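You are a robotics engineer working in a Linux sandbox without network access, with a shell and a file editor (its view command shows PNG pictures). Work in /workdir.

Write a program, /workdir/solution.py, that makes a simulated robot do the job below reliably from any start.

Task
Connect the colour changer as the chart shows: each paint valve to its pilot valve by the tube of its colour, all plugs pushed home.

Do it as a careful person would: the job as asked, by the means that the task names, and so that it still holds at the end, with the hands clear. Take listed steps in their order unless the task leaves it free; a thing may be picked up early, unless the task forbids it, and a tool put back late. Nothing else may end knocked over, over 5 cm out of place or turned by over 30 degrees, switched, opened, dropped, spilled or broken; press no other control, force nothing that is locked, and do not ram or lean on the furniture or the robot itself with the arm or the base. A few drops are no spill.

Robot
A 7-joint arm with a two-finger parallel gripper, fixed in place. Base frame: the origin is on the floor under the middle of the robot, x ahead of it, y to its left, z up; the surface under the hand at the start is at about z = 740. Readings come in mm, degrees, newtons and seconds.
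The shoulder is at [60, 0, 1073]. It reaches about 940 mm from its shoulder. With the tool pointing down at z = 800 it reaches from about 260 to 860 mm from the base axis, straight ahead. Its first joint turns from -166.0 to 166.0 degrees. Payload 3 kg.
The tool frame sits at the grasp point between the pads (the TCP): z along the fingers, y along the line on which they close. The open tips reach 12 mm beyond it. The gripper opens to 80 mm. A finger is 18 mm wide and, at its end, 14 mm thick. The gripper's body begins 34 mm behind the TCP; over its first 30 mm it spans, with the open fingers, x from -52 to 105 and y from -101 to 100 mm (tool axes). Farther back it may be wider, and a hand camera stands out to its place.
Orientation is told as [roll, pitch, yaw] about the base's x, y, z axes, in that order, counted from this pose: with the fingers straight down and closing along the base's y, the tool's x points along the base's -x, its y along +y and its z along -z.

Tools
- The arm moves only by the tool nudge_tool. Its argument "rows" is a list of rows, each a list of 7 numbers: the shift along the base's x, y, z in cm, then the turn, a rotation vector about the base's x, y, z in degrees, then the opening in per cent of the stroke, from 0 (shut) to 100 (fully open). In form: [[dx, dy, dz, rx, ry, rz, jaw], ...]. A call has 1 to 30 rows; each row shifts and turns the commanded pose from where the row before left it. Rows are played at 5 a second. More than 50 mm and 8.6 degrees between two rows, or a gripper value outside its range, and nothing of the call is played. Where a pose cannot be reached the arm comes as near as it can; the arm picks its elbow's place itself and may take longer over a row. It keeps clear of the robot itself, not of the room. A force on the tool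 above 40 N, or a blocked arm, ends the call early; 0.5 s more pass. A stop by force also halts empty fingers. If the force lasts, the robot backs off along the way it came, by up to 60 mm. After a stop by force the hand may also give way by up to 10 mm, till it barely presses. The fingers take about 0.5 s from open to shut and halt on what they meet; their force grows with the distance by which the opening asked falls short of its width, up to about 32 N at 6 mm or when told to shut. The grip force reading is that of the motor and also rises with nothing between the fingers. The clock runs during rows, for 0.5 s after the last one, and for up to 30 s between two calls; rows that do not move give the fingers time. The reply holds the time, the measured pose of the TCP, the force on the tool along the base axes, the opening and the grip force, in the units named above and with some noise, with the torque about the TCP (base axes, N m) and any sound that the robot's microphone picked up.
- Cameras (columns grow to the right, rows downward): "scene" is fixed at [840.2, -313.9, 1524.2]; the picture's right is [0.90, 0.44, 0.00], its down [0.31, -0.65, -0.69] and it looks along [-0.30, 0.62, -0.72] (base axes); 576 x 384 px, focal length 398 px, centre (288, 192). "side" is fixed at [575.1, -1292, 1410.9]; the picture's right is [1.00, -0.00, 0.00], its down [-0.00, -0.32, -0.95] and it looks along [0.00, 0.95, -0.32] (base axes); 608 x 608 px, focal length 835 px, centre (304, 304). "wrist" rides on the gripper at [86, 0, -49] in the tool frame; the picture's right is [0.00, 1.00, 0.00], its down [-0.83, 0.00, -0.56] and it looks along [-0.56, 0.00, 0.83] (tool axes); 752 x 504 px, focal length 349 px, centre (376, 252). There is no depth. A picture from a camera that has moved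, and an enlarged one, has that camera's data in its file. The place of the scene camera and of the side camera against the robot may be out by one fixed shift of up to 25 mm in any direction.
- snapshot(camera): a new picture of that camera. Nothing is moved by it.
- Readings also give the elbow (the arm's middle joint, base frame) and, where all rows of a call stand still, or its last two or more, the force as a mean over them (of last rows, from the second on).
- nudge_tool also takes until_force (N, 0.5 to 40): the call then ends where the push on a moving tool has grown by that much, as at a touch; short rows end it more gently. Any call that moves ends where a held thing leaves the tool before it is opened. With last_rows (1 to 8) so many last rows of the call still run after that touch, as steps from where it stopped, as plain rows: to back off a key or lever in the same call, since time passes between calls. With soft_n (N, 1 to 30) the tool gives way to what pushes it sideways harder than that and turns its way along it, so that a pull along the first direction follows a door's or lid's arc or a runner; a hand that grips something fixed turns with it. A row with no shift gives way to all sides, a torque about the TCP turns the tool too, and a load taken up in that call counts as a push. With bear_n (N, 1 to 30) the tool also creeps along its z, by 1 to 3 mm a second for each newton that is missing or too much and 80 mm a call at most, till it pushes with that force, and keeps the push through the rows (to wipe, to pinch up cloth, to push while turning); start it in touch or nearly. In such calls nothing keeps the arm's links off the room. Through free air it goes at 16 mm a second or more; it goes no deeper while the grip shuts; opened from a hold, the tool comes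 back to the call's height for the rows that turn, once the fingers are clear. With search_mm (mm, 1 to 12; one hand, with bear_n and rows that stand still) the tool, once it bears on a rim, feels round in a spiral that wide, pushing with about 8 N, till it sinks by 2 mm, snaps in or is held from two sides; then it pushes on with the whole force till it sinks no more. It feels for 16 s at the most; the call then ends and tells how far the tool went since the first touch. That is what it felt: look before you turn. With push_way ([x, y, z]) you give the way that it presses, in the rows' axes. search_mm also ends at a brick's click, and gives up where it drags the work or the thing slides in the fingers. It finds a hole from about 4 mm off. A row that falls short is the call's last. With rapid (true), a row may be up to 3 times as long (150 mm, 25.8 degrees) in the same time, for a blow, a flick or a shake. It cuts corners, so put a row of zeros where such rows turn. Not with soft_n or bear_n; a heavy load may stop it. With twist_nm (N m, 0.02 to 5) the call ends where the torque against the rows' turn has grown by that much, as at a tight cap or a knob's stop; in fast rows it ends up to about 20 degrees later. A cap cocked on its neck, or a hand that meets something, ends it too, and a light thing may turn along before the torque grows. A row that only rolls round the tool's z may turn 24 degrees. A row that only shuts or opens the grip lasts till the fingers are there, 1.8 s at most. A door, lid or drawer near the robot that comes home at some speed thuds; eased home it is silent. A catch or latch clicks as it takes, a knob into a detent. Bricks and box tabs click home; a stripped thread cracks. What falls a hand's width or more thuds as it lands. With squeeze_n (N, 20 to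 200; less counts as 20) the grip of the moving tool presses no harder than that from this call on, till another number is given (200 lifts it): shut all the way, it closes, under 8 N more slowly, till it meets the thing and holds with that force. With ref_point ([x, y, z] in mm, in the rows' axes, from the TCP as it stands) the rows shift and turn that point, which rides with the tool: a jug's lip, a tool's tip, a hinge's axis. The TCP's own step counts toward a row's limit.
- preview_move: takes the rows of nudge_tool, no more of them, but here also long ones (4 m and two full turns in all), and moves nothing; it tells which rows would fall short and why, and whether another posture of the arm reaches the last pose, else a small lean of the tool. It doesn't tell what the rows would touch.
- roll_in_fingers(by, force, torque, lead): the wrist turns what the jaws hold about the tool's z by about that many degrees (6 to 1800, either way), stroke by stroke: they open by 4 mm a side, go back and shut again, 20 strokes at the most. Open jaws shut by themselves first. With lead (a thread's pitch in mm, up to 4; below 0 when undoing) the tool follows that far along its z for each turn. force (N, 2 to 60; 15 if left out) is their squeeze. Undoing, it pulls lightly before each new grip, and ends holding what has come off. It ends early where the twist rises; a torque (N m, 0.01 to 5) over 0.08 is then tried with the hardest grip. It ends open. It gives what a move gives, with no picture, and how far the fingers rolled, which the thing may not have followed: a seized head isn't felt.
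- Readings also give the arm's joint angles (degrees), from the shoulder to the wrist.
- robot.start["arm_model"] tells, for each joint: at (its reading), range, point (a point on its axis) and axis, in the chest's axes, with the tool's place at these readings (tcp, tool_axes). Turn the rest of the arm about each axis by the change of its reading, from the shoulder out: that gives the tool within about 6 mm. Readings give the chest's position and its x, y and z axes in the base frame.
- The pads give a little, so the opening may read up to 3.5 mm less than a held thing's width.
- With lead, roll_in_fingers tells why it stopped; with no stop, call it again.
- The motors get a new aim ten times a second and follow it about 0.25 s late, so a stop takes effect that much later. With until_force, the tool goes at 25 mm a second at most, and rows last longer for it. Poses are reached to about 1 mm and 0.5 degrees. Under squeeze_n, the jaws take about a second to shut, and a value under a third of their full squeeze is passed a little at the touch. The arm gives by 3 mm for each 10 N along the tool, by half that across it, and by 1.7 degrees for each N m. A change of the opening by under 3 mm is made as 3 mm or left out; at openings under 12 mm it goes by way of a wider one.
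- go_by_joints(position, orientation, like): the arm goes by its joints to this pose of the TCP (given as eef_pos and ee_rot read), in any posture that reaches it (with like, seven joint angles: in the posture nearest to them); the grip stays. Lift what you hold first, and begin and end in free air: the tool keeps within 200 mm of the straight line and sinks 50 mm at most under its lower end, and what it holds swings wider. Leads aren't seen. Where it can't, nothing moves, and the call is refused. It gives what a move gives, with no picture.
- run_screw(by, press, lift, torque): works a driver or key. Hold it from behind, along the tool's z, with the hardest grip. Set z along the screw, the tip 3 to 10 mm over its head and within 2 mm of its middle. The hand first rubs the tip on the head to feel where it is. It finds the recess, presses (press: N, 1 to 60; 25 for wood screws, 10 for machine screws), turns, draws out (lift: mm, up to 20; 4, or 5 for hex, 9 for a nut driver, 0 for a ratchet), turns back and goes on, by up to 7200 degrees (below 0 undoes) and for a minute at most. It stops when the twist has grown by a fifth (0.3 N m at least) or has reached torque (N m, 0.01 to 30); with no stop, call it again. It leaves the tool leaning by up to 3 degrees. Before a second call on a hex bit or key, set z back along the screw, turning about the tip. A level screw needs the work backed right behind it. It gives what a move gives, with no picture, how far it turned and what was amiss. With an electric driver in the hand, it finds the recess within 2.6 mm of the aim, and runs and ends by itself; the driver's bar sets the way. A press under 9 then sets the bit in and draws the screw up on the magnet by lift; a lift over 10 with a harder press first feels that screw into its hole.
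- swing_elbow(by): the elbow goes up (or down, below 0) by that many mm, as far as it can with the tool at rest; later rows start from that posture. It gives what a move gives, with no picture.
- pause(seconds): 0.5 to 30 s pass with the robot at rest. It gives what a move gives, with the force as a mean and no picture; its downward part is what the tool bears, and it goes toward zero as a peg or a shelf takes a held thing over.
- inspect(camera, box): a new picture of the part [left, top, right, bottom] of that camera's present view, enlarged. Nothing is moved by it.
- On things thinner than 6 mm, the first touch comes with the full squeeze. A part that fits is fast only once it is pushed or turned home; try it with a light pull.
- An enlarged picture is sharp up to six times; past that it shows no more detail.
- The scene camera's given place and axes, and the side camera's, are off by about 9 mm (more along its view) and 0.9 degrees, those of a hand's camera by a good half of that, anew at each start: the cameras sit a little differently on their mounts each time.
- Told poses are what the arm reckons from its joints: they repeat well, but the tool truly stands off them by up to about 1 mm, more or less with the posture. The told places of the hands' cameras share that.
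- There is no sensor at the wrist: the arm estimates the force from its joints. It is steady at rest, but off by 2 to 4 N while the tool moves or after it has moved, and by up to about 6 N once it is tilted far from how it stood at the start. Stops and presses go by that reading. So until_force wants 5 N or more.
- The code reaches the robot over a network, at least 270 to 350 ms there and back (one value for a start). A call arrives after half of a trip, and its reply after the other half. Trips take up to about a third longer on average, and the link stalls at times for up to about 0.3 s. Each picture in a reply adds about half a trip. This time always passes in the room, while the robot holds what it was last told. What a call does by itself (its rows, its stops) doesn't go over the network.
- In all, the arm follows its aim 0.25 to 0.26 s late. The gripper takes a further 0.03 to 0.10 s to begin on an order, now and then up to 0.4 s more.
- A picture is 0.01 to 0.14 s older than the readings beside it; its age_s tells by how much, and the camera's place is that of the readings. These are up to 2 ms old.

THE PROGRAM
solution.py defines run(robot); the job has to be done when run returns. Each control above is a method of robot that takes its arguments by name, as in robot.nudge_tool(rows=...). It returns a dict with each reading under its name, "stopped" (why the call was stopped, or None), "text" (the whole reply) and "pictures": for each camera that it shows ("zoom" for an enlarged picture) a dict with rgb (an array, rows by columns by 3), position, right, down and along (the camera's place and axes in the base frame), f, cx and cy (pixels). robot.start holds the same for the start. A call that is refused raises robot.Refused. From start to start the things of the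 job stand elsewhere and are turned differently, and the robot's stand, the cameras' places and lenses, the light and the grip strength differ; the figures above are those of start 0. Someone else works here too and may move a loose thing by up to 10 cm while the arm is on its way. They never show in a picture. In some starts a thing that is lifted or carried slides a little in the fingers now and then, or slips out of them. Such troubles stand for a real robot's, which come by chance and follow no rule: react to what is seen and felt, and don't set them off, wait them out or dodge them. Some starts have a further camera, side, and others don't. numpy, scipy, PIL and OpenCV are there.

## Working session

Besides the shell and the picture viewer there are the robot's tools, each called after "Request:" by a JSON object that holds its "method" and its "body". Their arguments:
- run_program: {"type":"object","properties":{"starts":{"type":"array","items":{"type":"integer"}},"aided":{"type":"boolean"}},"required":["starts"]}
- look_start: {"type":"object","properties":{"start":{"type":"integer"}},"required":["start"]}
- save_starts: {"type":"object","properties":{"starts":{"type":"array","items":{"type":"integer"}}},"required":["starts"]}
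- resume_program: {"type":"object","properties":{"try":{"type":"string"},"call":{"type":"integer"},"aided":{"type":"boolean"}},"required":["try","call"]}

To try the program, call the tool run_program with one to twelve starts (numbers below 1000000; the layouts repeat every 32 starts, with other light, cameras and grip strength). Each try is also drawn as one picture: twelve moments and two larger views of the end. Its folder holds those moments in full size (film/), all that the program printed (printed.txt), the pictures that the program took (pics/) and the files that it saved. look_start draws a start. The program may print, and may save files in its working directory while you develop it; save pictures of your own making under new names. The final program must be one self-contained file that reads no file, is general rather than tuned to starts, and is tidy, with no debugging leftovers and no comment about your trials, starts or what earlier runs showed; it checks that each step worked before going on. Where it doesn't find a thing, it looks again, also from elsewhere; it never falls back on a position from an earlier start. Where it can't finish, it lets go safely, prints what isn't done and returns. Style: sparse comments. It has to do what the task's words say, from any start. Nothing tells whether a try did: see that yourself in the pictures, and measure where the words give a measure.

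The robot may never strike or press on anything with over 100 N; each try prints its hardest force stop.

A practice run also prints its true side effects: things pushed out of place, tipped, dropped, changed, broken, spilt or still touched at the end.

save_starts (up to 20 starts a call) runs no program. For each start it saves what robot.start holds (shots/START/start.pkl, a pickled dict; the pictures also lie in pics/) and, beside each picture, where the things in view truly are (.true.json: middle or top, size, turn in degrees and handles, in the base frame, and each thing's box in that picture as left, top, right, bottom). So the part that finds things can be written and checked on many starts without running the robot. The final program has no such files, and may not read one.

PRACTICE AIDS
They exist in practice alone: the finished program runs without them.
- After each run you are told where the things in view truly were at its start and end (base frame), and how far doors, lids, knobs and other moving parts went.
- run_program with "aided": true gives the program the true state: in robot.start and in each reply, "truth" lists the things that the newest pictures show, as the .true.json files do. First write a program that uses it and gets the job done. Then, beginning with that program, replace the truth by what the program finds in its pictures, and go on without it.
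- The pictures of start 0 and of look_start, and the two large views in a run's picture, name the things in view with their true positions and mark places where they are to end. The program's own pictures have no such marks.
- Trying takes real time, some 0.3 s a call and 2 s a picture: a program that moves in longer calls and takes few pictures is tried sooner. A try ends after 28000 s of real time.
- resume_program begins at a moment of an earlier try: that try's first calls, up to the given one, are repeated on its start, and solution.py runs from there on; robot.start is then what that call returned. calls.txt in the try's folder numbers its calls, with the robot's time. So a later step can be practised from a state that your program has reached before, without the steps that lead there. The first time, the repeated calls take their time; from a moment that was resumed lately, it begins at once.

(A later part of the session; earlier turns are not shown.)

```bash
cd /workdir && ls -la . src dev runs && cat src/a_core.py src/b_fixture.py
```

```text
.:
total 48
drwxr-xr-x  8 agent agent  4096 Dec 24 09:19 .
drwxr-xr-x 22 root  root   4096 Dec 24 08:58 ..
drwxr-xr-x  2 agent agent  4096 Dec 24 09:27 dev
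drwxr-xr-x  2 agent agent  4096 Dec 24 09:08 pics
drwxr-xr-x 14 agent agent  4096 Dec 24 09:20 runs
drwxr-xr-x 34 agent agent  4096 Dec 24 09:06 shots
-rw-r--r--  1 agent agent 15172 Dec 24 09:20 solution.py
drwxr-xr-x  2 agent agent  4096 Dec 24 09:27 src
drwxr-xr-x  3 agent agent  4096 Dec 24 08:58 start0

dev:
total 56
drwxr-xr-x 2 agent agent 4096 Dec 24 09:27 .
drwxr-xr-x 8 agent agent 4096 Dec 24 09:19 ..
-rw-r--r-- 1 agent agent 1942 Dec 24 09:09 base.py
-rw-r--r-- 1 agent agent 2575 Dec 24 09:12 cal.py
-rw-r--r-- 1 agent agent  260 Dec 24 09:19 cal0.pkl
-rw-r--r-- 1 agent agent 1229 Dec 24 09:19 devhooks.py
-rw-r--r-- 1 agent agent 3078 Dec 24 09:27 lib.py
-rw-r--r-- 1 agent agent  455 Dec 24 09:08 mont.py
-rw-r--r-- 1 agent agent 1467 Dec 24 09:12 t1.py
-rw-r--r-- 1 agent agent  477 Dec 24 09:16 t2.py
-rw-r--r-- 1 agent agent 1628 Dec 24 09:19 t3.py
-rw-r--r-- 1 agent agent  828 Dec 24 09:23 t4.py
-rw-r--r-- 1 agent agent 1137 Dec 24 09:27 t5.py
-rw-r--r-- 1 agent agent  706 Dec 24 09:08 u.py

runs:
total 56
drwxr-xr-x 14 agent agent 4096 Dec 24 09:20 .
drwxr-xr-x  8 agent agent 4096 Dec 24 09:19 ..
drwxr-xr-x  4 agent agent 4096 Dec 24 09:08 003_start0
drwxr-xr-x  4 agent agent 4096 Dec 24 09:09 004_start0
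drwxr-xr-x  4 agent agent 4096 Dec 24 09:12 005_start0
drwxr-xr-x  4 agent agent 4096 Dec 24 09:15 006_start0
drwxr-xr-x  4 agent agent 4096 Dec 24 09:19 007_start0
drwxr-xr-x  4 agent agent 4096 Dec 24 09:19 007_start12
drwxr-xr-x  4 agent agent 4096 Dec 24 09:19 007_start5
drwxr-xr-x  4 agent agent 4096 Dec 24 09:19 007_start6
drwxr-xr-x  4 agent agent 4096 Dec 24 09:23 008_start12
drwxr-xr-x  4 agent agent 4096 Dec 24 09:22 008_start18
drwxr-xr-x  4 agent agent 4096 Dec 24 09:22 008_start25
drwxr-xr-x  4 agent agent 4096 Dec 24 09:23 008_start6

src:
total 48
drwxr-xr-x 2 agent agent  4096 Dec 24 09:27 .
drwxr-xr-x 8 agent agent  4096 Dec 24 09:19 ..
-rw-r--r-- 1 agent agent  3838 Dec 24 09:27 a_core.py
-rw-r--r-- 1 agent agent  3440 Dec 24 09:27 b_fixture.py
-rw-r--r-- 1 agent agent 16265 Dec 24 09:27 c_see.py
-rw-r--r-- 1 agent agent  3555 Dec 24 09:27 d_chart.py
-rw-r--r-- 1 agent agent  4260 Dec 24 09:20 f_arm.py
-rw-r--r-- 1 agent agent  2103 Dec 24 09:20 g_setup.py
"""Connects the colour changer's pilot tubes as its chart shows.

Lengths are mm, angles degrees. The work frame lies on the bench under the middle of the
socket row: x into the valve blocks, y along them to the left, z up.
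"""
import cv2
import numpy as np
from scipy import ndimage
from scipy.optimize import least_squares, linear_sum_assignment
from scipy.spatial import cKDTree
from scipy.spatial.transform import Rotation

COLOURS = ("red", "orange", "yellow", "green", "blue", "purple", "white", "brown")
HUES = {"red": 0, "orange": 25, "yellow": 52, "green": 130, "blue": 218, "purple": 274}

# The colour changer
BENCH_Z = 740.0
PAINT_Y = np.array([119.0, 85, 51, 17, -17, -51, -85, -119])
PILOT_Y = np.array([286.0, 252, 218, 184, -184, -218, -252, -286])
SOCKET_Y = np.r_[PAINT_Y, PILOT_Y]
SOCKET_Z, LABEL_Z, CAP_X, CAP_Z = 39.8, 62.0, 25.0, 111.0

# A plug's pin, barrel and ferrule: (rear, front, rear radius, front radius) from the barrel's middle
PLUG_PARTS = np.array([[13.0, 25, 2.5, 2.5], [-13, 13, 6.4, 6.4], [-22, -13, 3, 4.5]])
PLUG_TIP, PLUG_SHOULDER, PLUG_TAIL, PLUG_R = 25.0, 13.0, -22.0, 6.5
TUBE_LENGTH, TUBE_R, TUBE_STEP = 360.0, 2.2, 5.0

TOOL_DOWN = np.diag([-1.0, 1.0, -1.0])
UP = np.array([0.0, 0.0, 1.0])


class GiveUp(Exception):
    pass


def unit(v):
    return v / np.maximum(np.linalg.norm(v, axis=-1, keepdims=True), 1e-9)


def wrap(angle):
    return (angle + 180) % 360 - 180


def turn_z(angle):
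    return Rotation.from_euler("z", angle, degrees=True).as_matrix()


def heading(yaw, pitch=0.0):
    yaw, pitch = np.broadcast_arrays(np.radians(yaw), np.radians(pitch))
    return np.stack([np.cos(yaw) * np.cos(pitch), np.sin(yaw) * np.cos(pitch), np.sin(pitch)], -1)


def yaw_of(v):
    return np.degrees(np.arctan2(v[..., 1], v[..., 0]))


def tool_axes(yaw=0.0, lean=0.0, roll=0.0):
    """Tool axes as columns; a positive lean swings the fingertips forward."""
    return Rotation.from_euler("xyz", [roll, -lean, yaw], degrees=True).as_matrix() @ TOOL_DOWN


def grid(xs, ys, zs):
    return np.stack(np.meshgrid(xs, ys, zs, indexing="ij"), -1).astype(np.float32).squeeze()


def blur(image, sigma):
    return cv2.GaussianBlur(image.astype(np.float32), (0, 0), sigma)


def ramp(x, zero, one):
    return np.clip((x - zero) / (one - zero), 0, 1)


def lookup(image, pixels):
    """Bilinear values of an image at pixel places of any shape; zero outside."""
    flat = pixels.reshape(-1, 2)
    width = min(max(len(flat), 1), 4096)
    padded = np.zeros((len(flat) // width + 1, width, 2), np.float32)
    padded.reshape(-1, 2)[:len(flat)] = flat.clip(-9, 9999)
    values = cv2.remap(image.astype(np.float32, copy=False), padded, None, cv2.INTER_LINEAR)
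    depth = image.shape[2:]
    return values.reshape(-1, *depth)[:len(flat)].reshape(pixels.shape[:-1] + depth)


class View:
    """A picture with its camera in the work frame (frame: x, y, z, yaw in the base frame)."""

    def __init__(self, picture, frame, mount=np.zeros(6)):
        told = np.stack([picture[k] for k in ("right", "down", "along")], 1)
        told = Rotation.from_matrix(told).as_matrix()
        back = turn_z(-frame[3])
        self.pos = back @ (picture["position"] + told @ mount[:3] - frame[:3])
        self.axes = back @ told @ Rotation.from_rotvec(mount[3:], degrees=True).as_matrix()
        self.f, self.centre = picture["f"], np.array([picture["cx"], picture["cy"]]) - 0.5
        self.rgb = picture["rgb"]

    def project(self, points):
        q = (points - self.pos) @ self.axes
        return q[..., :2] * (self.f / np.maximum(q[..., 2:], 1.0)) + self.centre

    def sample(self, image, points):
        return lookup(image, self.project(points))

    def shows(self, points):
        uv = self.project(points)
        return ((uv >= 0) & (uv <= np.array(self.rgb.shape[1::-1]) - 1)).all(-1)


def changer_height(points, margin=0.0):
    """Height of the valve blocks, and of the chart behind them, under each point."""
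    x, y = points[..., 0] + margin, abs(points[..., 1]) - margin
    height = np.where(x > 14, 117.0, np.where((x > 5) & (y > 160), 110.0, 73.0))
    height = np.maximum(height * (x < 75 + 2 * margin), np.minimum((x - 60) * 1.75, 290))
    return height * ((x > 0) & (y < 307))


def guess_changer(view):
    """Best (score, x, y, yaw) for the rows of coloured caps and labels between dark blocks."""
    hue, sat, val = cv2.split(cv2.cvtColor(blur(view.rgb, 0.7) / 255, cv2.COLOR_RGB2HSV))
    step, pad = 5.0, 70
    xs, ys = np.arange(-200, 1200, step), np.arange(-1100, 1100, step)

    def level(mask, z):
        return np.pad(blur(view.sample(mask, grid(xs, ys, z)), 0.8), pad)

    marks = []
    for y, centre in zip(PAINT_Y, HUES.values()):
        mask = (abs(wrap(hue - centre)) < (13 if centre < 90 else 28)) & (sat > 0.35) & (val > 0.15)
        marks += [(level(mask, CAP_Z), CAP_X, y), (level(mask, LABEL_Z), 0, y)]
    dark = 0.25 * level((val < 0.5 * np.percentile(val, 80)) & (sat < 0.35), 20)
    marks += [(dark, 0, y) for y in PILOT_Y]
    best = (0.0, 0.0, 0.0, 0.0)
    for yaw in np.arange(-120, 120, 2.0):
        total, turn = 0, turn_z(yaw)[:2, :2]
        for image, x, y in marks:
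            i, j = np.rint(turn @ [x, y] / step).astype(int) + pad
            total = total + image[i:i + len(xs), j:j + len(ys)]
        i, j = np.unravel_index(total.argmax(), total.shape)
        best = max(best, (total[i, j], xs[i], ys[j], yaw))
    return best


def peak(scores):
    """Height and sub-cell place of a score map's maximum, counted from the map's middle."""
    i, j = np.array(np.unravel_index(scores[1:-1, 1:-1].argmax(), np.array(scores.shape) - 2)) + 1
    fine = [0.5 * (a - c) / min(a - 2 * b + c, -1e-6)
            for a, b, c in (scores[i - 1:i + 2, j], scores[i, j - 1:j + 2])]
    if max(np.abs(fine)) > 1:
        return 0.0, np.zeros(2)
    return scores[i, j], np.array([i, j]) + fine - (np.array(scores.shape) - 1) / 2


def find_rings(view, reach, ys=SOCKET_Y):
    """The sockets' brass rings as (expected point, point seen on the blocks' face)."""
    cell = 0.25
    span = np.arange(-11, 11.1, cell)
    radius = np.hypot(*np.meshgrid(span, span))
    template = blur((radius > 5.75) & (radius < 8.5), 2.5)
    span = np.arange(-11 - reach, 11.1 + reach, cell)
    found = []
    for y in ys:
        points = grid(0, y + span, SOCKET_Z + span)
        if view.shows(points).all():
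            patch = view.sample(view.rgb, points)
            scores = cv2.matchTemplate(patch[..., 0] - patch[..., 2], template, cv2.TM_CCOEFF_NORMED)
            score, shift = peak(scores)
            if score > 0.8:
                centre = np.array([0, y, SOCKET_Z])
                found.append((centre, centre + np.r_[0, shift * cell]))
    return found


def adjust(sightings, frame, mount):
    """Fits the work frame and the wrist camera's mounting error to ring sightings."""
    def misfit(x):
        errors = [(View(picture, x[:4], x[4:]).project(points) - pixels).ravel()
                  for picture, points, pixels in sightings]
        return np.concatenate(errors + [x[4:7] / 8, x[7:] / 0.8, [(x[2] - BENCH_Z) / 10]])

    fit = least_squares(misfit, np.r_[frame, mount], loss="soft_l1")
    return fit.x[:4], fit.x[4:], np.sqrt(np.mean(fit.fun[:-7] ** 2))
```

```bash
cd /workdir && cat src/c_see.py src/d_chart.py
```

```text
def colour_planes(rgb, grey):
    """Brightness and the two chroma components, balanced so that `grey` is neutral."""
    r, g, b = np.moveaxis(rgb.astype(np.float32) * np.float32(grey.mean() / grey), -1, 0)
    return (r + g + b) / 3, r - (g + b) / 2, (g - b) * np.float32(0.866)


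def neutral_of(rgb):
    pixels = rgb[::4, ::4].reshape(-1, 3).astype(float)
    low, high = pixels.min(1), pixels.max(1)
    pixels = pixels[(low > 50) & (high < 245) & (low > 0.72 * high)]
    return np.median(pixels / pixels.mean(1, keepdims=True), 0) if len(pixels) > 50 else np.ones(3)


class Sight(View):
    """A wrist view with a soft mask for each tube colour and for brass."""

    BANDS = {"red": (-25, 12), "orange": (12, 38), "brown": (10, 35), "yellow": (42, 75),
             "brass": (33, 68), "green": (90, 175), "blue": (190, 243), "purple": (247, 315)}

    def __init__(self, picture, frame, mount):
        super().__init__(picture, frame, mount)
        self.light, self.a, self.b = colour_planes(self.rgb, neutral_of(self.rgb))
        a, b = blur(self.a, 0.6), blur(self.b, 0.6)
        hue, chroma = np.degrees(np.arctan2(b, a)), np.hypot(a, b)
        hue -= 9 * blur(ramp(self.rgb[..., 0].astype(np.float32), 246, 254), 0.8)
        small = cv2.medianBlur(self.light[::3, ::3].clip(0, 255).astype(np.uint8), 21)
        ground = np.maximum(cv2.resize(small, hue.shape[::-1]).astype(np.float32), 60)
        tinted = ramp(chroma / (self.light + 40), 0.10, 0.24)
        self.masks = {name: tinted * ramp(abs(wrap(hue - (lo + hi) / 2)) - (hi - lo) / 2, 2, -2)
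                      for name, (lo, hi) in self.BANDS.items()}
        level = (ground + np.percentile(ground, 70)) / 2
        vivid = cv2.dilate(chroma * self.masks["orange"], np.ones((5, 5))) / level
        self.masks["orange"] *= ramp(vivid, 0.48, 0.62)
        self.masks["brown"] *= ramp(vivid, 0.68, 0.54)
        pale = blur(self.light, 0.7)
        self.masks["white"] = (1 - tinted) * ramp(pale / np.maximum(ground, level).clip(0, 225), 1.02, 1.12)
        self.ridges = {colour: blur(self.masks[colour], 1.6) for colour in COLOURS}

    def contrast(self, name, pixels):
        """Values that are higher on the named material than around it."""
        if name == "white":
            return lookup(self.light, pixels)
        hue = np.radians(np.mean(self.BANDS[name]))
        return lookup(self.a, pixels) * np.cos(hue) + lookup(self.b, pixels) * np.sin(hue)

    def clear(self, pixels):
        """Whether pixels are in the picture and not on the open fingers."""
        u, v = pixels[..., 0], pixels[..., 1]
        side, down = abs(u - self.centre[0]) / self.f, (v - self.centre[1]) / self.f
        hidden = (down > 0.21) & (side > 0.27) & (side < 0.45 + down)
        return (u >= 0) & (v >= 0) & (u <= self.rgb.shape[1] - 1) & (v <= self.rgb.shape[0] - 1) & ~hidden


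class Probe:
    """Reads pictures at points in space, as a mean over the sights that show each point."""

    def __init__(self, sights, points):
        self.sights = sights
        self.pixels = [sight.project(points).astype(np.float32) for sight in sights]
        seen = [sight.clear(pixels) for sight, pixels in zip(sights, self.pixels)]
        self.count = sum(seen)
        self.weights = [(ok / np.maximum(self.count, 1.5)).astype(np.float32) for ok in seen]

    def mean(self, images):
        return sum(lookup(image, pixels) * weight
                   for image, pixels, weight in zip(images, self.pixels, self.weights))

    def mask(self, name):
        return self.mean(sight.masks[name] for sight in self.sights)


class Plug:
    """pose: the barrel's middle (x, y, z), then the pin's yaw and pitch."""

    def __init__(self, colour, pose):
        self.colour, self.pose = colour, np.array(pose, float)
        self.score, self.tube = 0.0, np.zeros((0, 3))
        self.socket = self.mate = None

    @property
    def pos(self):
        return self.pose[:3]

    @property
    def axis(self):
        return heading(*self.pose[3:])

    def along(self, distances):
        return self.pos + np.multiply.outer(distances, self.axis)


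def plug_axes(pose):
    axis, side = heading(*pose[3:]), heading(pose[3] + 90)
    return np.stack([axis, side, heading(pose[3], pose[4] + 90)], 1)


def plug_outline(view, pose, pin=True):
    """Visible outline of each part: plug-frame points, picture normals, part, whether on the barrel."""
    axes = plug_axes(pose)
    eye = (view.pos - pose[:3]) @ axes

    def seen(points):
        return view.project(points @ axes.T + pose[:3])

    def surface(s, radius, angle):
        return np.stack(np.broadcast_arrays(s, radius * np.cos(angle), radius * np.sin(angle)), -1)

    facing, apart = np.arctan2(eye[2], eye[1]), np.hypot(*eye[1:])
    outlines, hulls = [], []
    for rear, front, r0, r1 in PLUG_PARTS:
        r_at_eye = r0 + (r1 - r0) * (eye[0] - rear) / (front - rear)
        limb = np.arccos(np.clip(r_at_eye / apart, -1, 1))
        angles = np.linspace(-np.pi, np.pi, int(5 * r1), endpoint=False)
        points, beside, rims = [], [], []
        for s, radius, cap_shows in ((rear, r0, eye[0] < rear), (front, r1, eye[0] > front)):
            edge = facing + angles[(abs(angles) < limb) != cap_shows]
            points.append(surface(s, radius, edge))
            beside.append(surface(s, radius, edge + 0.01))
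            rims.append(surface(s, radius, angles))
        share = np.arange(1.5, front - rear - 1, 2.5) / (front - rear)
        for side in (-limb, limb) if 0 < limb < np.pi else ():
            for line, t in ((points, share), (beside, share + 0.01)):
                line.append(surface(rear + t * (front - rear), r0 + t * (r1 - r0), facing + side))
        points, rims = np.vstack(points), seen(np.vstack(rims))
        normals = unit(seen(np.vstack(beside)) - seen(points))[:, ::-1] * [1, -1]
        normals *= np.sign(((seen(points) - rims.mean(0)) * normals).sum(1, keepdims=True))
        outlines.append((points, normals))
        hulls.append(cv2.convexHull(rims.astype(np.float32)))

    nearest = 0 if eye[0] > PLUG_SHOULDER else 2 if eye[0] < -PLUG_SHOULDER else 1
    result = []
    for part, (points, normals) in enumerate(outlines):
        inside = np.array([[cv2.pointPolygonTest(hull, tuple(uv), False) > 0 for hull in hulls]
                           for uv in seen(points) + normals])
        show = ~inside[:, abs(np.arange(3) - nearest) < abs(part - nearest)].any(1)
        show &= (points[:, 0] > PLUG_TAIL + 0.1) & (pin | (points[:, 0] < PLUG_SHOULDER - 3))
        result.append((points[show], normals[show], np.full(show.sum(), part), inside[show].any(1)))
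    return [np.concatenate(column) for column in zip(*result)]


def edge_profiles(sight, colour, pose, offsets, pin):
    """How strongly the picture steps down across the plug's outline, at offsets in mm."""
    points, normals, part, inner = plug_outline(sight, pose, pin)
    pixels = sight.project(points @ plug_axes(pose).T + pose[:3])
    scale = sight.f / ((pose[:3] - sight.pos) @ sight.axes[:, 2])
    lines = pixels[:, None] + scale * offsets[:, None] * normals[:, None]
    lines = lines.clip(0, np.array(sight.light.shape[::-1]) - 1)
    own, brass = sight.contrast(colour, lines), sight.contrast("brass", lines)
    profile = np.where((part == 1)[:, None], own, brass)
    distinct = colour not in ("orange", "yellow", "brown")
    profile[inner] = distinct * (2 * profile - own - brass)[inner]
    spacing = offsets[1] - offsets[0]
    sigma = max(0.8 / scale, 0.12)
    steps = -2.5 * sigma / spacing * ndimage.gaussian_filter1d(profile, sigma / spacing, order=1)
    return points, normals, pixels, scale, steps


def fit_plug(sights, colour, pose, doubt, reaches=(3.0, 2.0, 1.5), pin=True):
    """Pulls the plug's outline onto edges; doubt(pose) gives the residuals of what is expected."""
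    support = 0.0
    for reach in reaches:
        offsets = np.linspace(-reach - 1, reach + 1, 61)
        found = []
        for sight in sights:
            points, normals, pixels, scale, steps = edge_profiles(sight, colour, pose, offsets, pin)
            best = (steps * np.exp(-0.3 * (offsets / reach) ** 4)).argmax(1)
            weight = ramp(steps[np.arange(len(best)), best], 4, 20)
            target = pixels + scale * offsets[best, None] * normals
            found.append((sight, points, normals * (weight / scale)[:, None], target, weight))

        def misfit(x, found=found):
            axes = plug_axes(x)
            errors = [((sight.project(points @ axes.T + x[:3]) - target) * pull).sum(1)
                      for sight, points, pull, target, _ in found]
            return np.concatenate(errors + [doubt(x)])

        fit = least_squares(misfit, pose, loss="cauchy", f_scale=reach / 3, max_nfev=8)
        weights = np.concatenate([item[-1] for item in found])
        pose, support = fit.x, np.mean(weights * (abs(fit.fun[:len(weights)]) < weights * reach / 2))
    return pose, support


def plug_score(sights, colour, poses):
    """How well the masks match plugs at these poses, 1 at best."""
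    poses = np.asarray(poses)[..., None, :]
    axis, side = heading(poses[..., 3], poses[..., 4]), heading(poses[..., 3] + 90)

    def share(name, spots):
        s, t = np.array(spots, float).T[:, :, None]
        points = poses[..., :3] + s * axis + t * side
        return Probe(sights, points).mask(name).mean(-1)

    barrel = share(colour, [(s, t) for s in (-9, -3, 3, 9) for t in (-4.5, 0, 4.5)])
    around = share(colour, [(s, t * u) for s, t in ((-19, 8), (-7, 10), (7, 10), (20, 7)) for u in (-1, 1)])
    pin, ferrule = share("brass", [(19, 0), (23, 0)]), share("brass", [(-16, 0), (-19, 0)])
    tube = share(colour, [(-27, 0), (-31, 0), (-35, 0)]) - share(colour, [(30, 0), (34, 0)])
    return 0.45 * (barrel - around) + 0.2 * (pin + ferrule) + 0.15 * tube


def lying(pose):
    return [0.03 * (pose[2] - PLUG_R), 0.03 * pose[4], min(pose[2] - PLUG_R + 2, 0)]


def overlap(one, other):
    a, b = (plug.along(np.arange(-12, 13, 3.0)) * [1, 1, 0.5] for plug in (one, other))
    return np.linalg.norm(a[:, None] - b, axis=-1).min() < 6


def trace_tube(sights, plug, length, goal=None):
    """Follows a tube from its plug by a beam search for a smooth line that all sights agree on."""
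    images = [sight.ridges[plug.colour] for sight in sights]
    bends = np.array([(yaw, pitch) for yaw in (-24, -14, -7, -2, 2, 7, 14, 24) for pitch in (-9, -3, 0, 3, 9)])
    effort = (bends[:, 0] / 40) ** 2 + (bends[:, 1] / 30) ** 2
    paths = plug.along(np.array([[PLUG_TAIL]]))
    angles, costs = np.array([[plug.pose[3] + 180, -plug.pose[4]]]), np.zeros(1)
    for left in np.arange(length - TUBE_STEP, -1, -TUBE_STEP):
        turned = angles[:, None] + bends
        tips = paths[:, -1:] + TUBE_STEP * heading(turned[..., 0], turned[..., 1])
        cost = costs[:, None] + effort + 1 - Probe(sights, tips).mean(images)
        cost += 0.3 * np.maximum(1 - tips[..., 2], 0) + 0.001 * tips[..., 2] + 2 * (changer_height(tips) > 0)
        rank = cost if goal is None else cost + 0.2 * np.maximum(
            np.linalg.norm(tips - goal, axis=-1) - left - 12, 0)
        order = rank.ravel().argsort()[:1000]
        tips, turned = tips.reshape(-1, 3)[order], turned.reshape(-1, 2)[order]
        cells = np.rint(np.c_[tips / [1.5, 1.5, 2], turned / 10]) @ 1000.0 ** np.arange(5)
        keep = np.sort(np.unique(cells, return_index=True)[1])[:90]
        paths = np.concatenate([paths[order[keep] // len(bends)], tips[keep, None]], 1)
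        angles, costs = turned[keep], cost.ravel()[order[keep]]
    return paths[0], Probe(sights, paths[0]).mean(images)


def judged_plug(sights, colour, pose):
    """A loose plug fitted from a rough pose, scored by masks, edges and the tube behind it."""
    pose, support = fit_plug(sights, colour, pose, lying)
    plug = Plug(colour, pose)
    backing = trace_tube(sights, plug, 45)[1][2:].mean()
    plug.score = 0.4 * plug_score(sights, colour, pose) + 0.35 * support + 0.25 * backing
    plug.info = (plug_score(sights, colour, pose), support, backing)  # DEV
    return plug


def find_loose(sights, levels, colour, known):
    """The plugs of a colour that are not among the known ones."""
    wanted = 2 - sum(plug.colour == colour for plug in known)
    spots = []
    for points, probe, by_brass in levels if wanted else ():
        thick = blur(probe.mask(colour) ** 2, 2) * by_brass
        for i, j in np.argwhere((thick > 0.2) & (thick == cv2.dilate(thick, np.ones((9, 9))))):
            spots.append((thick[i, j], *points[i, j]))
    tries = np.array([[x, y, 0, yaw, 0] for x in range(-6, 7, 2) for y in range(-6, 7, 2)
                      for yaw in range(-180, 180, 12)])
    rough = []
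    for _, *place in sorted(spots, reverse=True)[:14]:
        near = [sight for sight in sights if sight.clear(sight.project(np.array(place)))]
        if len(near) > 1:
            poses = tries + np.r_[place, 0, 0]
            scores = plug_score(near, colour, poses)
            rough.append((scores.max(), poses[scores.argmax()], near))
    plugs = []
    for score, pose, near in sorted(rough, key=lambda item: -item[0])[:8]:
        sure = [plug for plug in plugs if plug.score > 0.72]
        if score < 0.35 or len(sure) >= wanted:
            break
        if any(overlap(Plug(colour, pose), other) for other in known + sure):
            continue
        plug = judged_plug(near, colour, pose)
        if plug.score < 0.78:
            plug = max(plug, judged_plug(near, colour, pose + [0, 0, 0, 180, 0]), key=lambda p: p.score)
        plug.pose[3] = wrap(plug.pose[3])
        if plug.score > 0.5 and not any(overlap(plug, other) and other.score >= plug.score
                                        for other in known + plugs):
            plugs = [other for other in plugs if not overlap(plug, other)] + [plug]
    return sorted(plugs, key=lambda plug: -plug.score)[:wanted]


def find_seated(sights, colour, y):
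    """The plug of that colour in the socket at y, if there is one."""
    home = np.array([-PLUG_SHOULDER, y, SOCKET_Z, 0, 0])
    near = [sight for sight in sights if sight.clear(sight.project(home[:3]))]
    if not near or Probe(near, grid([-20, -15, -10], [y - 3, y + 3], SOCKET_Z)).mask(colour).mean() < 0.3:
        return None
    pose, support = fit_plug(near, colour, home, lambda pose: (pose - home) * [0.02, 0.3, 0.5, 0.1, 0.2],
                             pin=False)
    plug = Plug(colour, pose)
    ferrule = Probe(near, plug.along(np.array([-16.0, -19]))).mask("brass").mean()
    plug.score, plug.socket = 1.0, y
    plug.info = (ferrule, support, 0)  # DEV
    return plug if support > 0.35 and ferrule > 0.3 and (abs(pose - home) < [9, 4, 5, 14, 18]).all() else None


def find_tubes(sights, sockets):
    """All plugs in sight, each with the line of its tube; sockets gives each colour's two y."""
    seated = [find_seated(sights, colour, y) for colour, ys in sockets.items() for y in ys]
    seated = [plug for plug in seated if plug]
    levels = []
    for z in (PLUG_R, 17, 28, SOCKET_Z):
        points = grid(np.arange(-340, 80, 2.0), np.arange(-600, 600, 2.0), z)
        probe = Probe(sights, points)
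        by_brass = ramp(cv2.dilate(probe.mask("brass"), np.ones((21, 21))), 0.2, 0.6)
        levels.append((points, probe, by_brass * (changer_height(points) == 0)))
    plugs = list(seated)
    for plug in sorted((plug for colour in COLOURS for plug in find_loose(sights, levels, colour, seated)),
                       key=lambda plug: -plug.score):
        if not any(overlap(plug, other) for other in plugs):
            plugs.append(plug)
    for plug in plugs:
        plug.mate = next((p for p in plugs if p.colour == plug.colour and p is not plug), None)
        if len(plug.tube) == 0:
            goal = plug.mate and plug.mate.along(PLUG_TAIL)
            plug.tube, backing = trace_tube(sights, plug, TUBE_LENGTH, goal)
            seen = ndimage.uniform_filter1d(backing, 7) > 0.25
            seen[:4] = True
            plug.tube = plug.tube[np.logical_and.accumulate(seen)]
            if plug.mate and seen.all() and np.linalg.norm(plug.tube[-1] - goal) < 12:
                plug.mate.tube = np.vstack([goal, plug.tube[-2::-1]])
    return plugs


def glyph(ink):
    """The largest blob of an ink picture, centred and scaled to one height."""
    count, labels, stats, _ = cv2.connectedComponentsWithStats((ink > 0.5).astype(np.uint8))
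    if count < 2:
        return np.zeros(32 * 32)
    index = 1 + stats[1:, 4].argmax()
    left, top, width, height, _ = stats[index]
    ink = ink * cv2.dilate((labels == index).astype(np.uint8), np.ones((5, 5)))
    span = np.linspace(-0.6, 0.6, 32)
    places = np.meshgrid(left - 0.5 + (0.5 + span) * width, top - 0.5 + (0.5 + span) * height)
    shape = blur(lookup(ink, np.stack(places, -1)), 1.3).ravel()
    return unit(shape - shape.mean())


def pilot_digits(views):
    """The digit on each pilot valve's label, from the view that faces it best."""
    digits = []
    for y in PILOT_Y:
        points = grid(0, y - np.arange(-9, 9, 0.25), LABEL_Z - np.arange(-7, 7, 0.25)).swapaxes(0, 1)
        usable = [view for view in views if view.clear(view.project(points)).all()]
        if not usable:
            raise GiveUp("a pilot valve's label was not seen")
        view = max(usable, key=lambda v: -v.pos[0] / np.linalg.norm(v.pos - points[0, 0]) ** 2)
        light = view.sample(view.light, points)
        digits.append(glyph(ramp(light, *np.percentile(light, [70, 5]))))
    return np.array(digits)


def read_chart(sight, digits):
    """For each colour the index of its pilot valve, or None where the chart is not clear."""
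    y, up = np.meshgrid(np.arange(320, -320, -0.5), np.arange(340, 10, -0.5))
    points = np.stack([98 + up * np.sin(np.pi / 6), y, up * np.cos(np.pi / 6)], -1)
    light = sight.sample(sight.light, points)
    shade = light / np.maximum(blur(cv2.dilate(blur(light, 4), np.ones((91, 91))), 15), 1)
    plain = sight.sample(np.hypot(sight.a, sight.b), points) < 22
    dark = ndimage.binary_fill_holes((shade < 0.6) & plain).astype(np.uint8)
    dark = cv2.morphologyEx(dark, cv2.MORPH_OPEN, np.ones((35, 35)))
    count, labels, stats, centres = cv2.connectedComponentsWithStats(dark)
    boxes, shapes = [], []
    for index in range(1, count):
        width, height, area = stats[index, 2:]
        if 52 < width < 110 and 55 < height < 115 and area > 0.75 * width * height:
            inner = cv2.erode((labels == index).astype(np.uint8), np.ones((9, 9)))
            ink = ramp(shade, 0.45, 0.9) * inner
            if 0.1 < ink.sum() / area < 0.45:
                boxes.append(centres[index])
                shapes.append(glyph(ink))
    if len(boxes) != len(COLOURS):
        return None
    boxes = np.array(boxes)
    columns = boxes[boxes[:, 0].argsort()].reshape(2, -1, 2).mean(1)
    discs = boxes[:, None] - 0.67 * (columns[1] - columns[0]) + grid([-9, 0, 9], [-9, 0, 9], 0).reshape(-1, 3)[:, :2]
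    discs = lookup(points, discs)
    value, a, b = (sight.sample(plane, discs).mean(1) for plane in (sight.light, sight.a, sight.b))
    hue, chroma = np.degrees(np.arctan2(b, a)), np.hypot(a, b)
    unlike = [abs(wrap(hue - centre)) / 30 + ramp(chroma, 40, 15) for centre in HUES.values()]
    unlike += [4 * chroma / value, unlike[1] + chroma / 150]
    rows = linear_sum_assignment(np.array(unlike))[1]
    likeness = np.array(shapes) @ digits.T
    pilots = linear_sum_assignment(-likeness)[1]
    LOG("chart", pilots[rows] + 1, likeness[np.arange(8), pilots] * 100, np.array(unlike)[np.arange(8), rows])  # DEV
    every = np.arange(len(COLOURS))
    if likeness[every, pilots].min() < 0.6 or np.array(unlike)[every, rows].max() > 1.2:
        return None
    return dict(zip(COLOURS, pilots[rows]))
```

```bash
cd /workdir && cat src/f_arm.py src/g_setup.py dev/devhooks.py dev/lib.py dev/t5.py; tail -60 solution.py
```

```text
class Arm:
    """Moves the tool and takes wrist pictures, all in the work frame."""

    def __init__(self, robot):
        self.robot = robot
        self.frame, self.mount = np.array([0, 0, BENCH_Z, 0]), np.zeros(6)
        self.reading = robot.start
        self.opening = self.reading["grip_width"]
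        self.shoulder_in_base = np.array(self.reading["chest position"]) + [60, 0, 0]
        self.aim = self.pose_in_base()

    def pose_in_base(self):
        turn = Rotation.from_euler("xyz", self.reading["ee_rot"], degrees=True).as_matrix()
        return np.array(self.reading["eef_pos"]), turn @ TOOL_DOWN

    def local(self, point):
        return (point - self.frame[:3]) @ turn_z(self.frame[3])

    @property
    def pos(self):
        return self.local(self.pose_in_base()[0])

    @property
    def axes(self):
        return turn_z(-self.frame[3]) @ self.pose_in_base()[1]

    @property
    def force(self):
        return np.array(self.reading["wrist_force"]) @ turn_z(self.frame[3])

    @property
    def width(self):
        return self.reading["grip_width"]

    def stretch(self, pos, axes):
        """Distance from the shoulder to the wrist's centre."""
        along = axes[..., 2]
        out = pos - 207 * along - self.local(self.shoulder_in_base)
        axial = (out * along).sum(-1)
        return np.hypot(axial, np.sqrt((out ** 2).sum(-1) - axial ** 2) - 88)

    def rows(self, poses, step):
        turn, (here, facing), rows = turn_z(self.frame[3]), self.aim, []
        for pos, axes in poses:
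            there = here if pos is None else turn @ pos + self.frame[:3]
            turned = facing if axes is None else turn @ axes
            spin = Rotation.from_matrix(turned @ facing.T).as_rotvec(degrees=True)
            count = int(max(np.linalg.norm(there - here) / step, np.linalg.norm(spin) / 8)) + 1
            row = np.r_[(there - here) / 10, spin] / count
            rows += [row.tolist() + [float(np.clip(self.opening / 0.8, 0, 100))]] * count
            here, facing = there, turned
        return rows, (here, facing)

    def follow(self, poses, opening=None, step=45.0, rest=0, **options):
        """Goes through the poses; False if the move was stopped."""
        if opening is not None:
            self.opening = opening
        rows, aim = self.rows(poses, step)
        rows += [[0.0] * 6 + rows[-1][6:]] * rest
        for first in range(0, len(rows), 30):
            self.reading = self.robot.nudge_tool(rows=rows[first:first + 30], **options)
            TRACE(self)  # DEV
            if self.reading["stopped"] or "out of reach" in self.reading["text"]:
                self.aim = self.pose_in_base()
                return False
        self.aim = aim
        return True

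    def move(self, pos=None, axes=None, **options):
        return self.follow([(pos, axes)], **options)

    def within_reach(self, pos, axes):
        pos = np.array(pos, float)
        inward = unit((self.local(self.shoulder_in_base) - pos) * [1, 1, 0])
        while self.stretch(pos, axes) > 680:
            pos += 5 * inward
        return pos

    def travel(self, pos, axes):
        """Goes to a pose high above the bench, with the elbow upright."""
        if self.move(pos, axes, rest=1) and abs(self.reading["joint angles"][2]) < 40:
            return
        turn = turn_z(self.frame[3])
        there = turn @ pos + self.frame[:3]
        angles = Rotation.from_matrix(turn @ axes @ TOOL_DOWN).as_euler("xyz", degrees=True)
        bearing = float(yaw_of(there - self.shoulder_in_base))
        try:
            self.reading = self.robot.go_by_joints(
                position=there.tolist(), orientation=angles.tolist(),
                like=[bearing, 15, 0, 120, 0, 50, bearing - float(angles[2])])
        except self.robot.Refused as why:
            LOG("refused", why)  # DEV
            return
        TRACE(self)  # DEV
        self.aim = self.pose_in_base()

    def picture(self):
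        return self.robot.snapshot(camera="wrist")["pictures"]["wrist"]

    def picture_from(self, pos, axes):
        self.opening = 80
        self.travel(self.within_reach(pos, axes), axes)
        return self.picture()

    def view(self, picture):
        return View(picture, self.frame, self.mount)


def find_changer(arm):
    """Sets the work frame roughly and returns a wrist picture of the whole changer."""
    base = np.array([0, 0, BENCH_Z, 0])

    def pictures():
        start = arm.robot.start["pictures"]
        yield from (start[name] for name in ("wrist", "scene", "side") if name in start)
        for bearing in (45, 0, -45, 80):
            arm.frame = base
            yield arm.picture_from(430 * heading(bearing) + 330 * UP, tool_axes(bearing, 10))
            yield arm.robot.snapshot(camera="scene")["pictures"]["scene"]

    for picture in pictures():
        for confirmed in (False, True):
            score, x, y, yaw = guess_changer(View(picture, base))
            if score < 8:
                break
            arm.frame = np.array([x, y, BENCH_Z, yaw])
            if confirmed:
                return picture
            picture = arm.picture_from([-130, 0, 220], tool_axes(0, 12))
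    raise GiveUp("the colour changer was not found")


def calibrate(arm, overview):
    """Refines the work frame and the camera mount from several views of the sockets."""
    stations = [([-100, 0, 140], (0, 20, 0)), ([-120, 230, 110], (-30, 20, 0)),
                ([-90, 200, 130], (0, 8, 20)), ([-80, 20, 100], (0, 25, 0)),
                ([-110, -150, 130], (0, 18, -20)), ([-130, -180, 110], (28, 22, 0))]
    sightings, error = [], np.inf

    def add(picture, reach):
        view = arm.view(picture)
        rings = find_rings(view, reach)
        if len(rings) < 3:
            return error
        points, seen = map(np.array, zip(*rings))
        sightings.append((picture, points, view.project(seen)))
        arm.frame, arm.mount, misfit = adjust(sightings, arm.frame, arm.mount)
        LOG("cal", len(rings), arm.frame, arm.mount, round(misfit, 2))  # DEV
        return misfit

    add(overview, 15)
    for lift in (0, 25):
        for pos, angles in stations:
            error = add(arm.picture_from(pos + lift * UP, tool_axes(*angles)), 12)
        if len(sightings) >= 6 and error < 1.5:
            return
    raise GiveUp("the sockets could not be measured")


import pickle, time
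np.set_printoptions(precision=1, suppress=True, linewidth=200)
CALLS = [0]
def LOG(*a):
    with open("log.txt", "a") as f: print(f"[{CALLS[0]}]", *[np.round(x, 2) if isinstance(x, (float, np.floating)) else x for x in a], file=f)
def SAY(*a):
    print(f'[{CALLS[0]}]', *[np.round(x, 2) if isinstance(x, (float, np.floating)) else x for x in a])
STD = ('clock','eef_pos','ee_rot','wrist_force','wrist_torque','grip_width','grip_force','joint angles','elbow','chest position','chest axes',"joints allow a turn about the tool's z of",'mean force')
def TRACE(arm):
    r = arm.reading
    extra = [l for l in r['text'].split('\n') if l.split(':')[0] not in STD]
    with open('trace.txt', 'a') as f:
        print(CALLS[0], r['clock'], arm.pos, np.array(r['ee_rot']) - [0, 0, arm.frame[3]], 'F', arm.force, 'w', arm.width, np.array(r['joint angles']).round(), extra, file=f)
def SAVE(name, obj):
    pickle.dump(obj, open(f'{CALLS[0]:04d}_{name}.pkl', 'wb'))
class Counted:
    def __init__(s, robot): s._r = robot
    def __getattr__(s, k):
        a = getattr(s._r, k)
        if k in ('start', 'Refused'): return a
        def f(**kw):
            CALLS[0] += 1
            return a(**kw)
        return f


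import pickle,time,glob,json,sys,os
from PIL import Image
for _f in sorted(glob.glob('/workdir/src/*.py')):
    exec(compile(open(_f).read(),_f,'exec'))
np.set_printoptions(precision=1, suppress=True, linewidth=200)
def LOG(*a): print(*[np.round(x, 2) if isinstance(x, (float, np.floating)) else x for x in a])
def SAVE(*a): pass
def ticks(im,k,a0,b0,sa,sb,every=10):
    im=np.ascontiguousarray(im.clip(0,255).astype(np.uint8)); e=int(every*k)
    for i in range(0,im.shape[1],e): cv2.putText(im,str(int(a0+sa*i/k)),(i,12),0,0.35,(255,0,255))
    for i in range(0,im.shape[0],e): cv2.putText(im,str(int(b0+sb*i/k)),(2,i+4),0,0.35,(255,0,255))
    im[::e,::5]=(0,255,255); im[::5,::e]=(0,255,255)
    return im
def tile(ims,cols,out='/workdir/pics/a.png'):
    h=max(i.shape[0] for i in ims);w=max(i.shape[1] for i in ims)
    M=np.zeros((h*((len(ims)+cols-1)//cols),w*cols,3),np.uint8)
    for n,i in enumerate(ims):
        if i.ndim==2:i=np.dstack([i]*3)
        M[n//cols*h:n//cols*h+i.shape[0],n%cols*w:n%cols*w+i.shape[1]]=i.clip(0,255)
    Image.fromarray(M).save(out)
def vray(v,uv): return unit(v.axes@np.r_[(np.array(uv)-v.centre)/v.f,1])
def vtri(obs):
    A=np.zeros((3,3));b=np.zeros(3)
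    for v,P in obs:
        d=unit(np.array(P)-v.pos) if len(P)==3 else vray(v,P);M=np.eye(3)-np.outer(d,d);A+=M;b+=M@v.pos
    return np.linalg.solve(A,b)
RGB={'red':(255,0,0),'orange':(255,140,0),'yellow':(220,220,0),'green':(0,200,0),'blue':(0,80,255),'purple':(170,0,255),'white':(0,255,255),'brown':(120,60,20)}
def overlay(v,plugs,k=1.0):
    im=cv2.resize(v.rgb,None,fx=k,fy=k,interpolation=cv2.INTER_CUBIC)
    for p in plugs:
        for q in (v.project(p.tube)+.5)*k-.5 if len(p.tube) else []: cv2.circle(im,(int(q[0]*16),int(q[1]*16)),16,(0,0,0),-1,cv2.LINE_AA,4)
        if v.shows(p.pos):
            pts=plug_outline(v,p.pose)[0]
            for q in (v.project(pts@plug_axes(p.pose).T+p.pos)+.5)*k-.5: cv2.circle(im,(int(q[0]*16),int(q[1]*16)),12 if v.f<500 else 40,(255,0,255),-1,cv2.LINE_AA,4)
    return im
def topview(plugs,k=1.6,y0=480,extra=None):
    im=np.full((int(380*k),int(2*y0*k),3),235,np.uint8)
    P=lambda p:(int((y0-p[1])*k),int((50-p[0])*k))
    cv2.rectangle(im,P([50,307]),P([0,-307]),(90,90,90),-1)
    for y in SOCKET_Y: cv2.circle(im,P([3,y]),3,(255,200,0),-1)
    segs=[]
    for p in plugs:
        for a,b in zip(p.tube,p.tube[1:]): segs.append((a[2],a,b,RGB[p.colour],4.4))
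        segs+= [(p.pos[2],*p.along(np.array([-22,25.])),(190,160,60),5),(p.pos[2]+.1,*p.along(np.array([-8,8.])),RGB[p.colour],13)]
    for z,a,b,c,w in sorted(segs,key=lambda s:s[0]): cv2.line(im,P(a),P(b),c,int(w*k))
    for p in plugs:
        for q in p.tube[5::7]: cv2.putText(im,str(int(round(q[2]))),P(q),0,0.35,(0,0,0))
    if extra: extra(im,P)
    return im
SOCK={c:(PAINT_Y[i],PILOT_Y[n-1]) for i,(c,n) in enumerate(zip(COLOURS,(2,4,1,3,7,5,8,6)))}
def loadpic(path):
    c=json.load(open(path[:-4]+'.json'))
    for k in ('position','right','down','along'): c[k]=np.array(c[k],float)
    c['rgb']=np.array(Image.open(path).convert('RGB')); return c
from lib import *
ims=[]
for f in sorted(glob.glob('../runs/008*/*data.pkl'))+glob.glob('../runs/007_start[05]/*data.pkl'):
    d=pickle.load(open(f,'rb'));t=time.time();V=[Sight(p,d[0],d[1]) for p in d[2][:6]]
    s=int(f.split('start')[1].split('/')[0])
    T=[x for x in json.load(open(f'../shots/{s}/pics/000_scene.true.json'))['things'] if 'plug' in x['name']]
    t1=time.time();plugs=find_tubes(V,SOCK);print(f,len(plugs),t1-t,time.time()-t1)
    for p in plugs:
        c=turn_z(d[0][3])@p.along(1.5)+d[0][:3];tt=min(T,key=lambda x:np.linalg.norm(c-x['centre']))
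        e=(c-tt['centre'])@turn_z(d[0][3])
        if p.score<0.78: print(' ',p.colour,p.pose,np.array(p.info)*100,len(p.tube),(e,round(wrap(p.pose[3]+d[0][3]-90-tt['yaw']),1)) if np.linalg.norm(e)<20 else '')
    ims+=[topview(plugs,1.0)]
tile(ims,2)
for f in sorted(glob.glob('../runs/008*/*data.pkl'))+glob.glob('../runs/007_start[05]/*data.pkl'):
    d=pickle.load(open(f,'rb'))
    V=[Sight(loadpic(p),d[0],d[1]) for p in sorted(glob.glob(os.path.dirname(f)+'/pics/*wrist.png'))[1:8]]
    print(read_chart(Sight(d[2][6],d[0],d[1]),pilot_digits(V)) is not None)
            yield arm.robot.snapshot(camera="scene")["pictures"]["scene"]

    for picture in pictures():
        for confirmed in (False, True):
            score, x, y, yaw = guess_changer(View(picture, base))
            if score < 8:
                break
            arm.frame = np.array([x, y, BENCH_Z, yaw])
            if confirmed:
                return picture
            picture = arm.picture_from([-130, 0, 220], tool_axes(0, 12))
    raise GiveUp("the colour changer was not found")


def calibrate(arm, overview):
    """Refines the work frame and the camera mount from several views of the sockets."""
    stations = [([-100, 0, 140], (0, 20, 0)), ([-120, 230, 110], (-30, 20, 0)),
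                ([-90, 200, 130], (0, 8, 20)), ([-80, 20, 100], (0, 25, 0)),
                ([-110, -150, 130], (0, 18, -20)), ([-130, -180, 110], (28, 22, 0))]
    sightings, error = [], np.inf

    def add(picture, reach):
        view = arm.view(picture)
        rings = find_rings(view, reach)
        if len(rings) < 3:
            return error
        points, seen = map(np.array, zip(*rings))
        sightings.append((picture, points, view.project(seen)))
        arm.frame, arm.mount, misfit = adjust(sightings, arm.frame, arm.mount)
        LOG("cal", len(rings), arm.frame, arm.mount, round(misfit, 2))  # DEV
        return misfit

    add(overview, 15)
    for lift in (0, 25):
        for pos, angles in stations:
            error = add(arm.picture_from(pos + lift * UP, tool_axes(*angles)), 12)
        if len(sightings) >= 6 and error < 1.5:
            return
    raise GiveUp("the sockets could not be measured")


def run(robot):
    robot = Counted(robot)
    arm = Arm(robot)
    calibrate(arm, find_changer(arm))
    pics = []
    for y0 in (-230, 230):
        for pos, lean in (([-130, y0 - 90, 200], -12), ([-60, y0, 200], -27), ([-130, y0 + 90, 200], -12)):
            pics.append(arm.picture_from(pos, tool_axes(0, lean)))
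    pics.append(arm.picture_from([-40, 0, 290], tool_axes(0, 28)))
    z = [robot.inspect(camera='wrist', box=b)['pictures']['zoom'] for b in ([126,320,326,454],[426,320,626,454])]
    SAVE('data', (arm.frame, arm.mount, pics, z))
    for x, y, yaw in [(-190, 100, 0), (-200, 0, -30), (-190, 200, 35), (-150, -400, -30), (-100, -400, 30), (-60, 450, -30)]:
        arm.move([x, y, 130], tool_axes(yaw, 25))
        arm.move([x, y, 60 if x < -99 else 130], tool_axes(yaw, 25))
        arm.move([x, y, 130], tool_axes(yaw, 25))
        arm.move([-50, np.sign(y - 1) * 286, 130], tool_axes(0, 25))
        arm.move([-30, np.sign(y - 1) * 286, 50], tool_axes(0, 25))
        arm.move([-60, np.sign(y - 1) * 286, 130], tool_axes(0, 25))
        arm.travel(arm.within_reach([-130, y, 200], tool_axes(0, -12)), tool_axes(0, -12))
```

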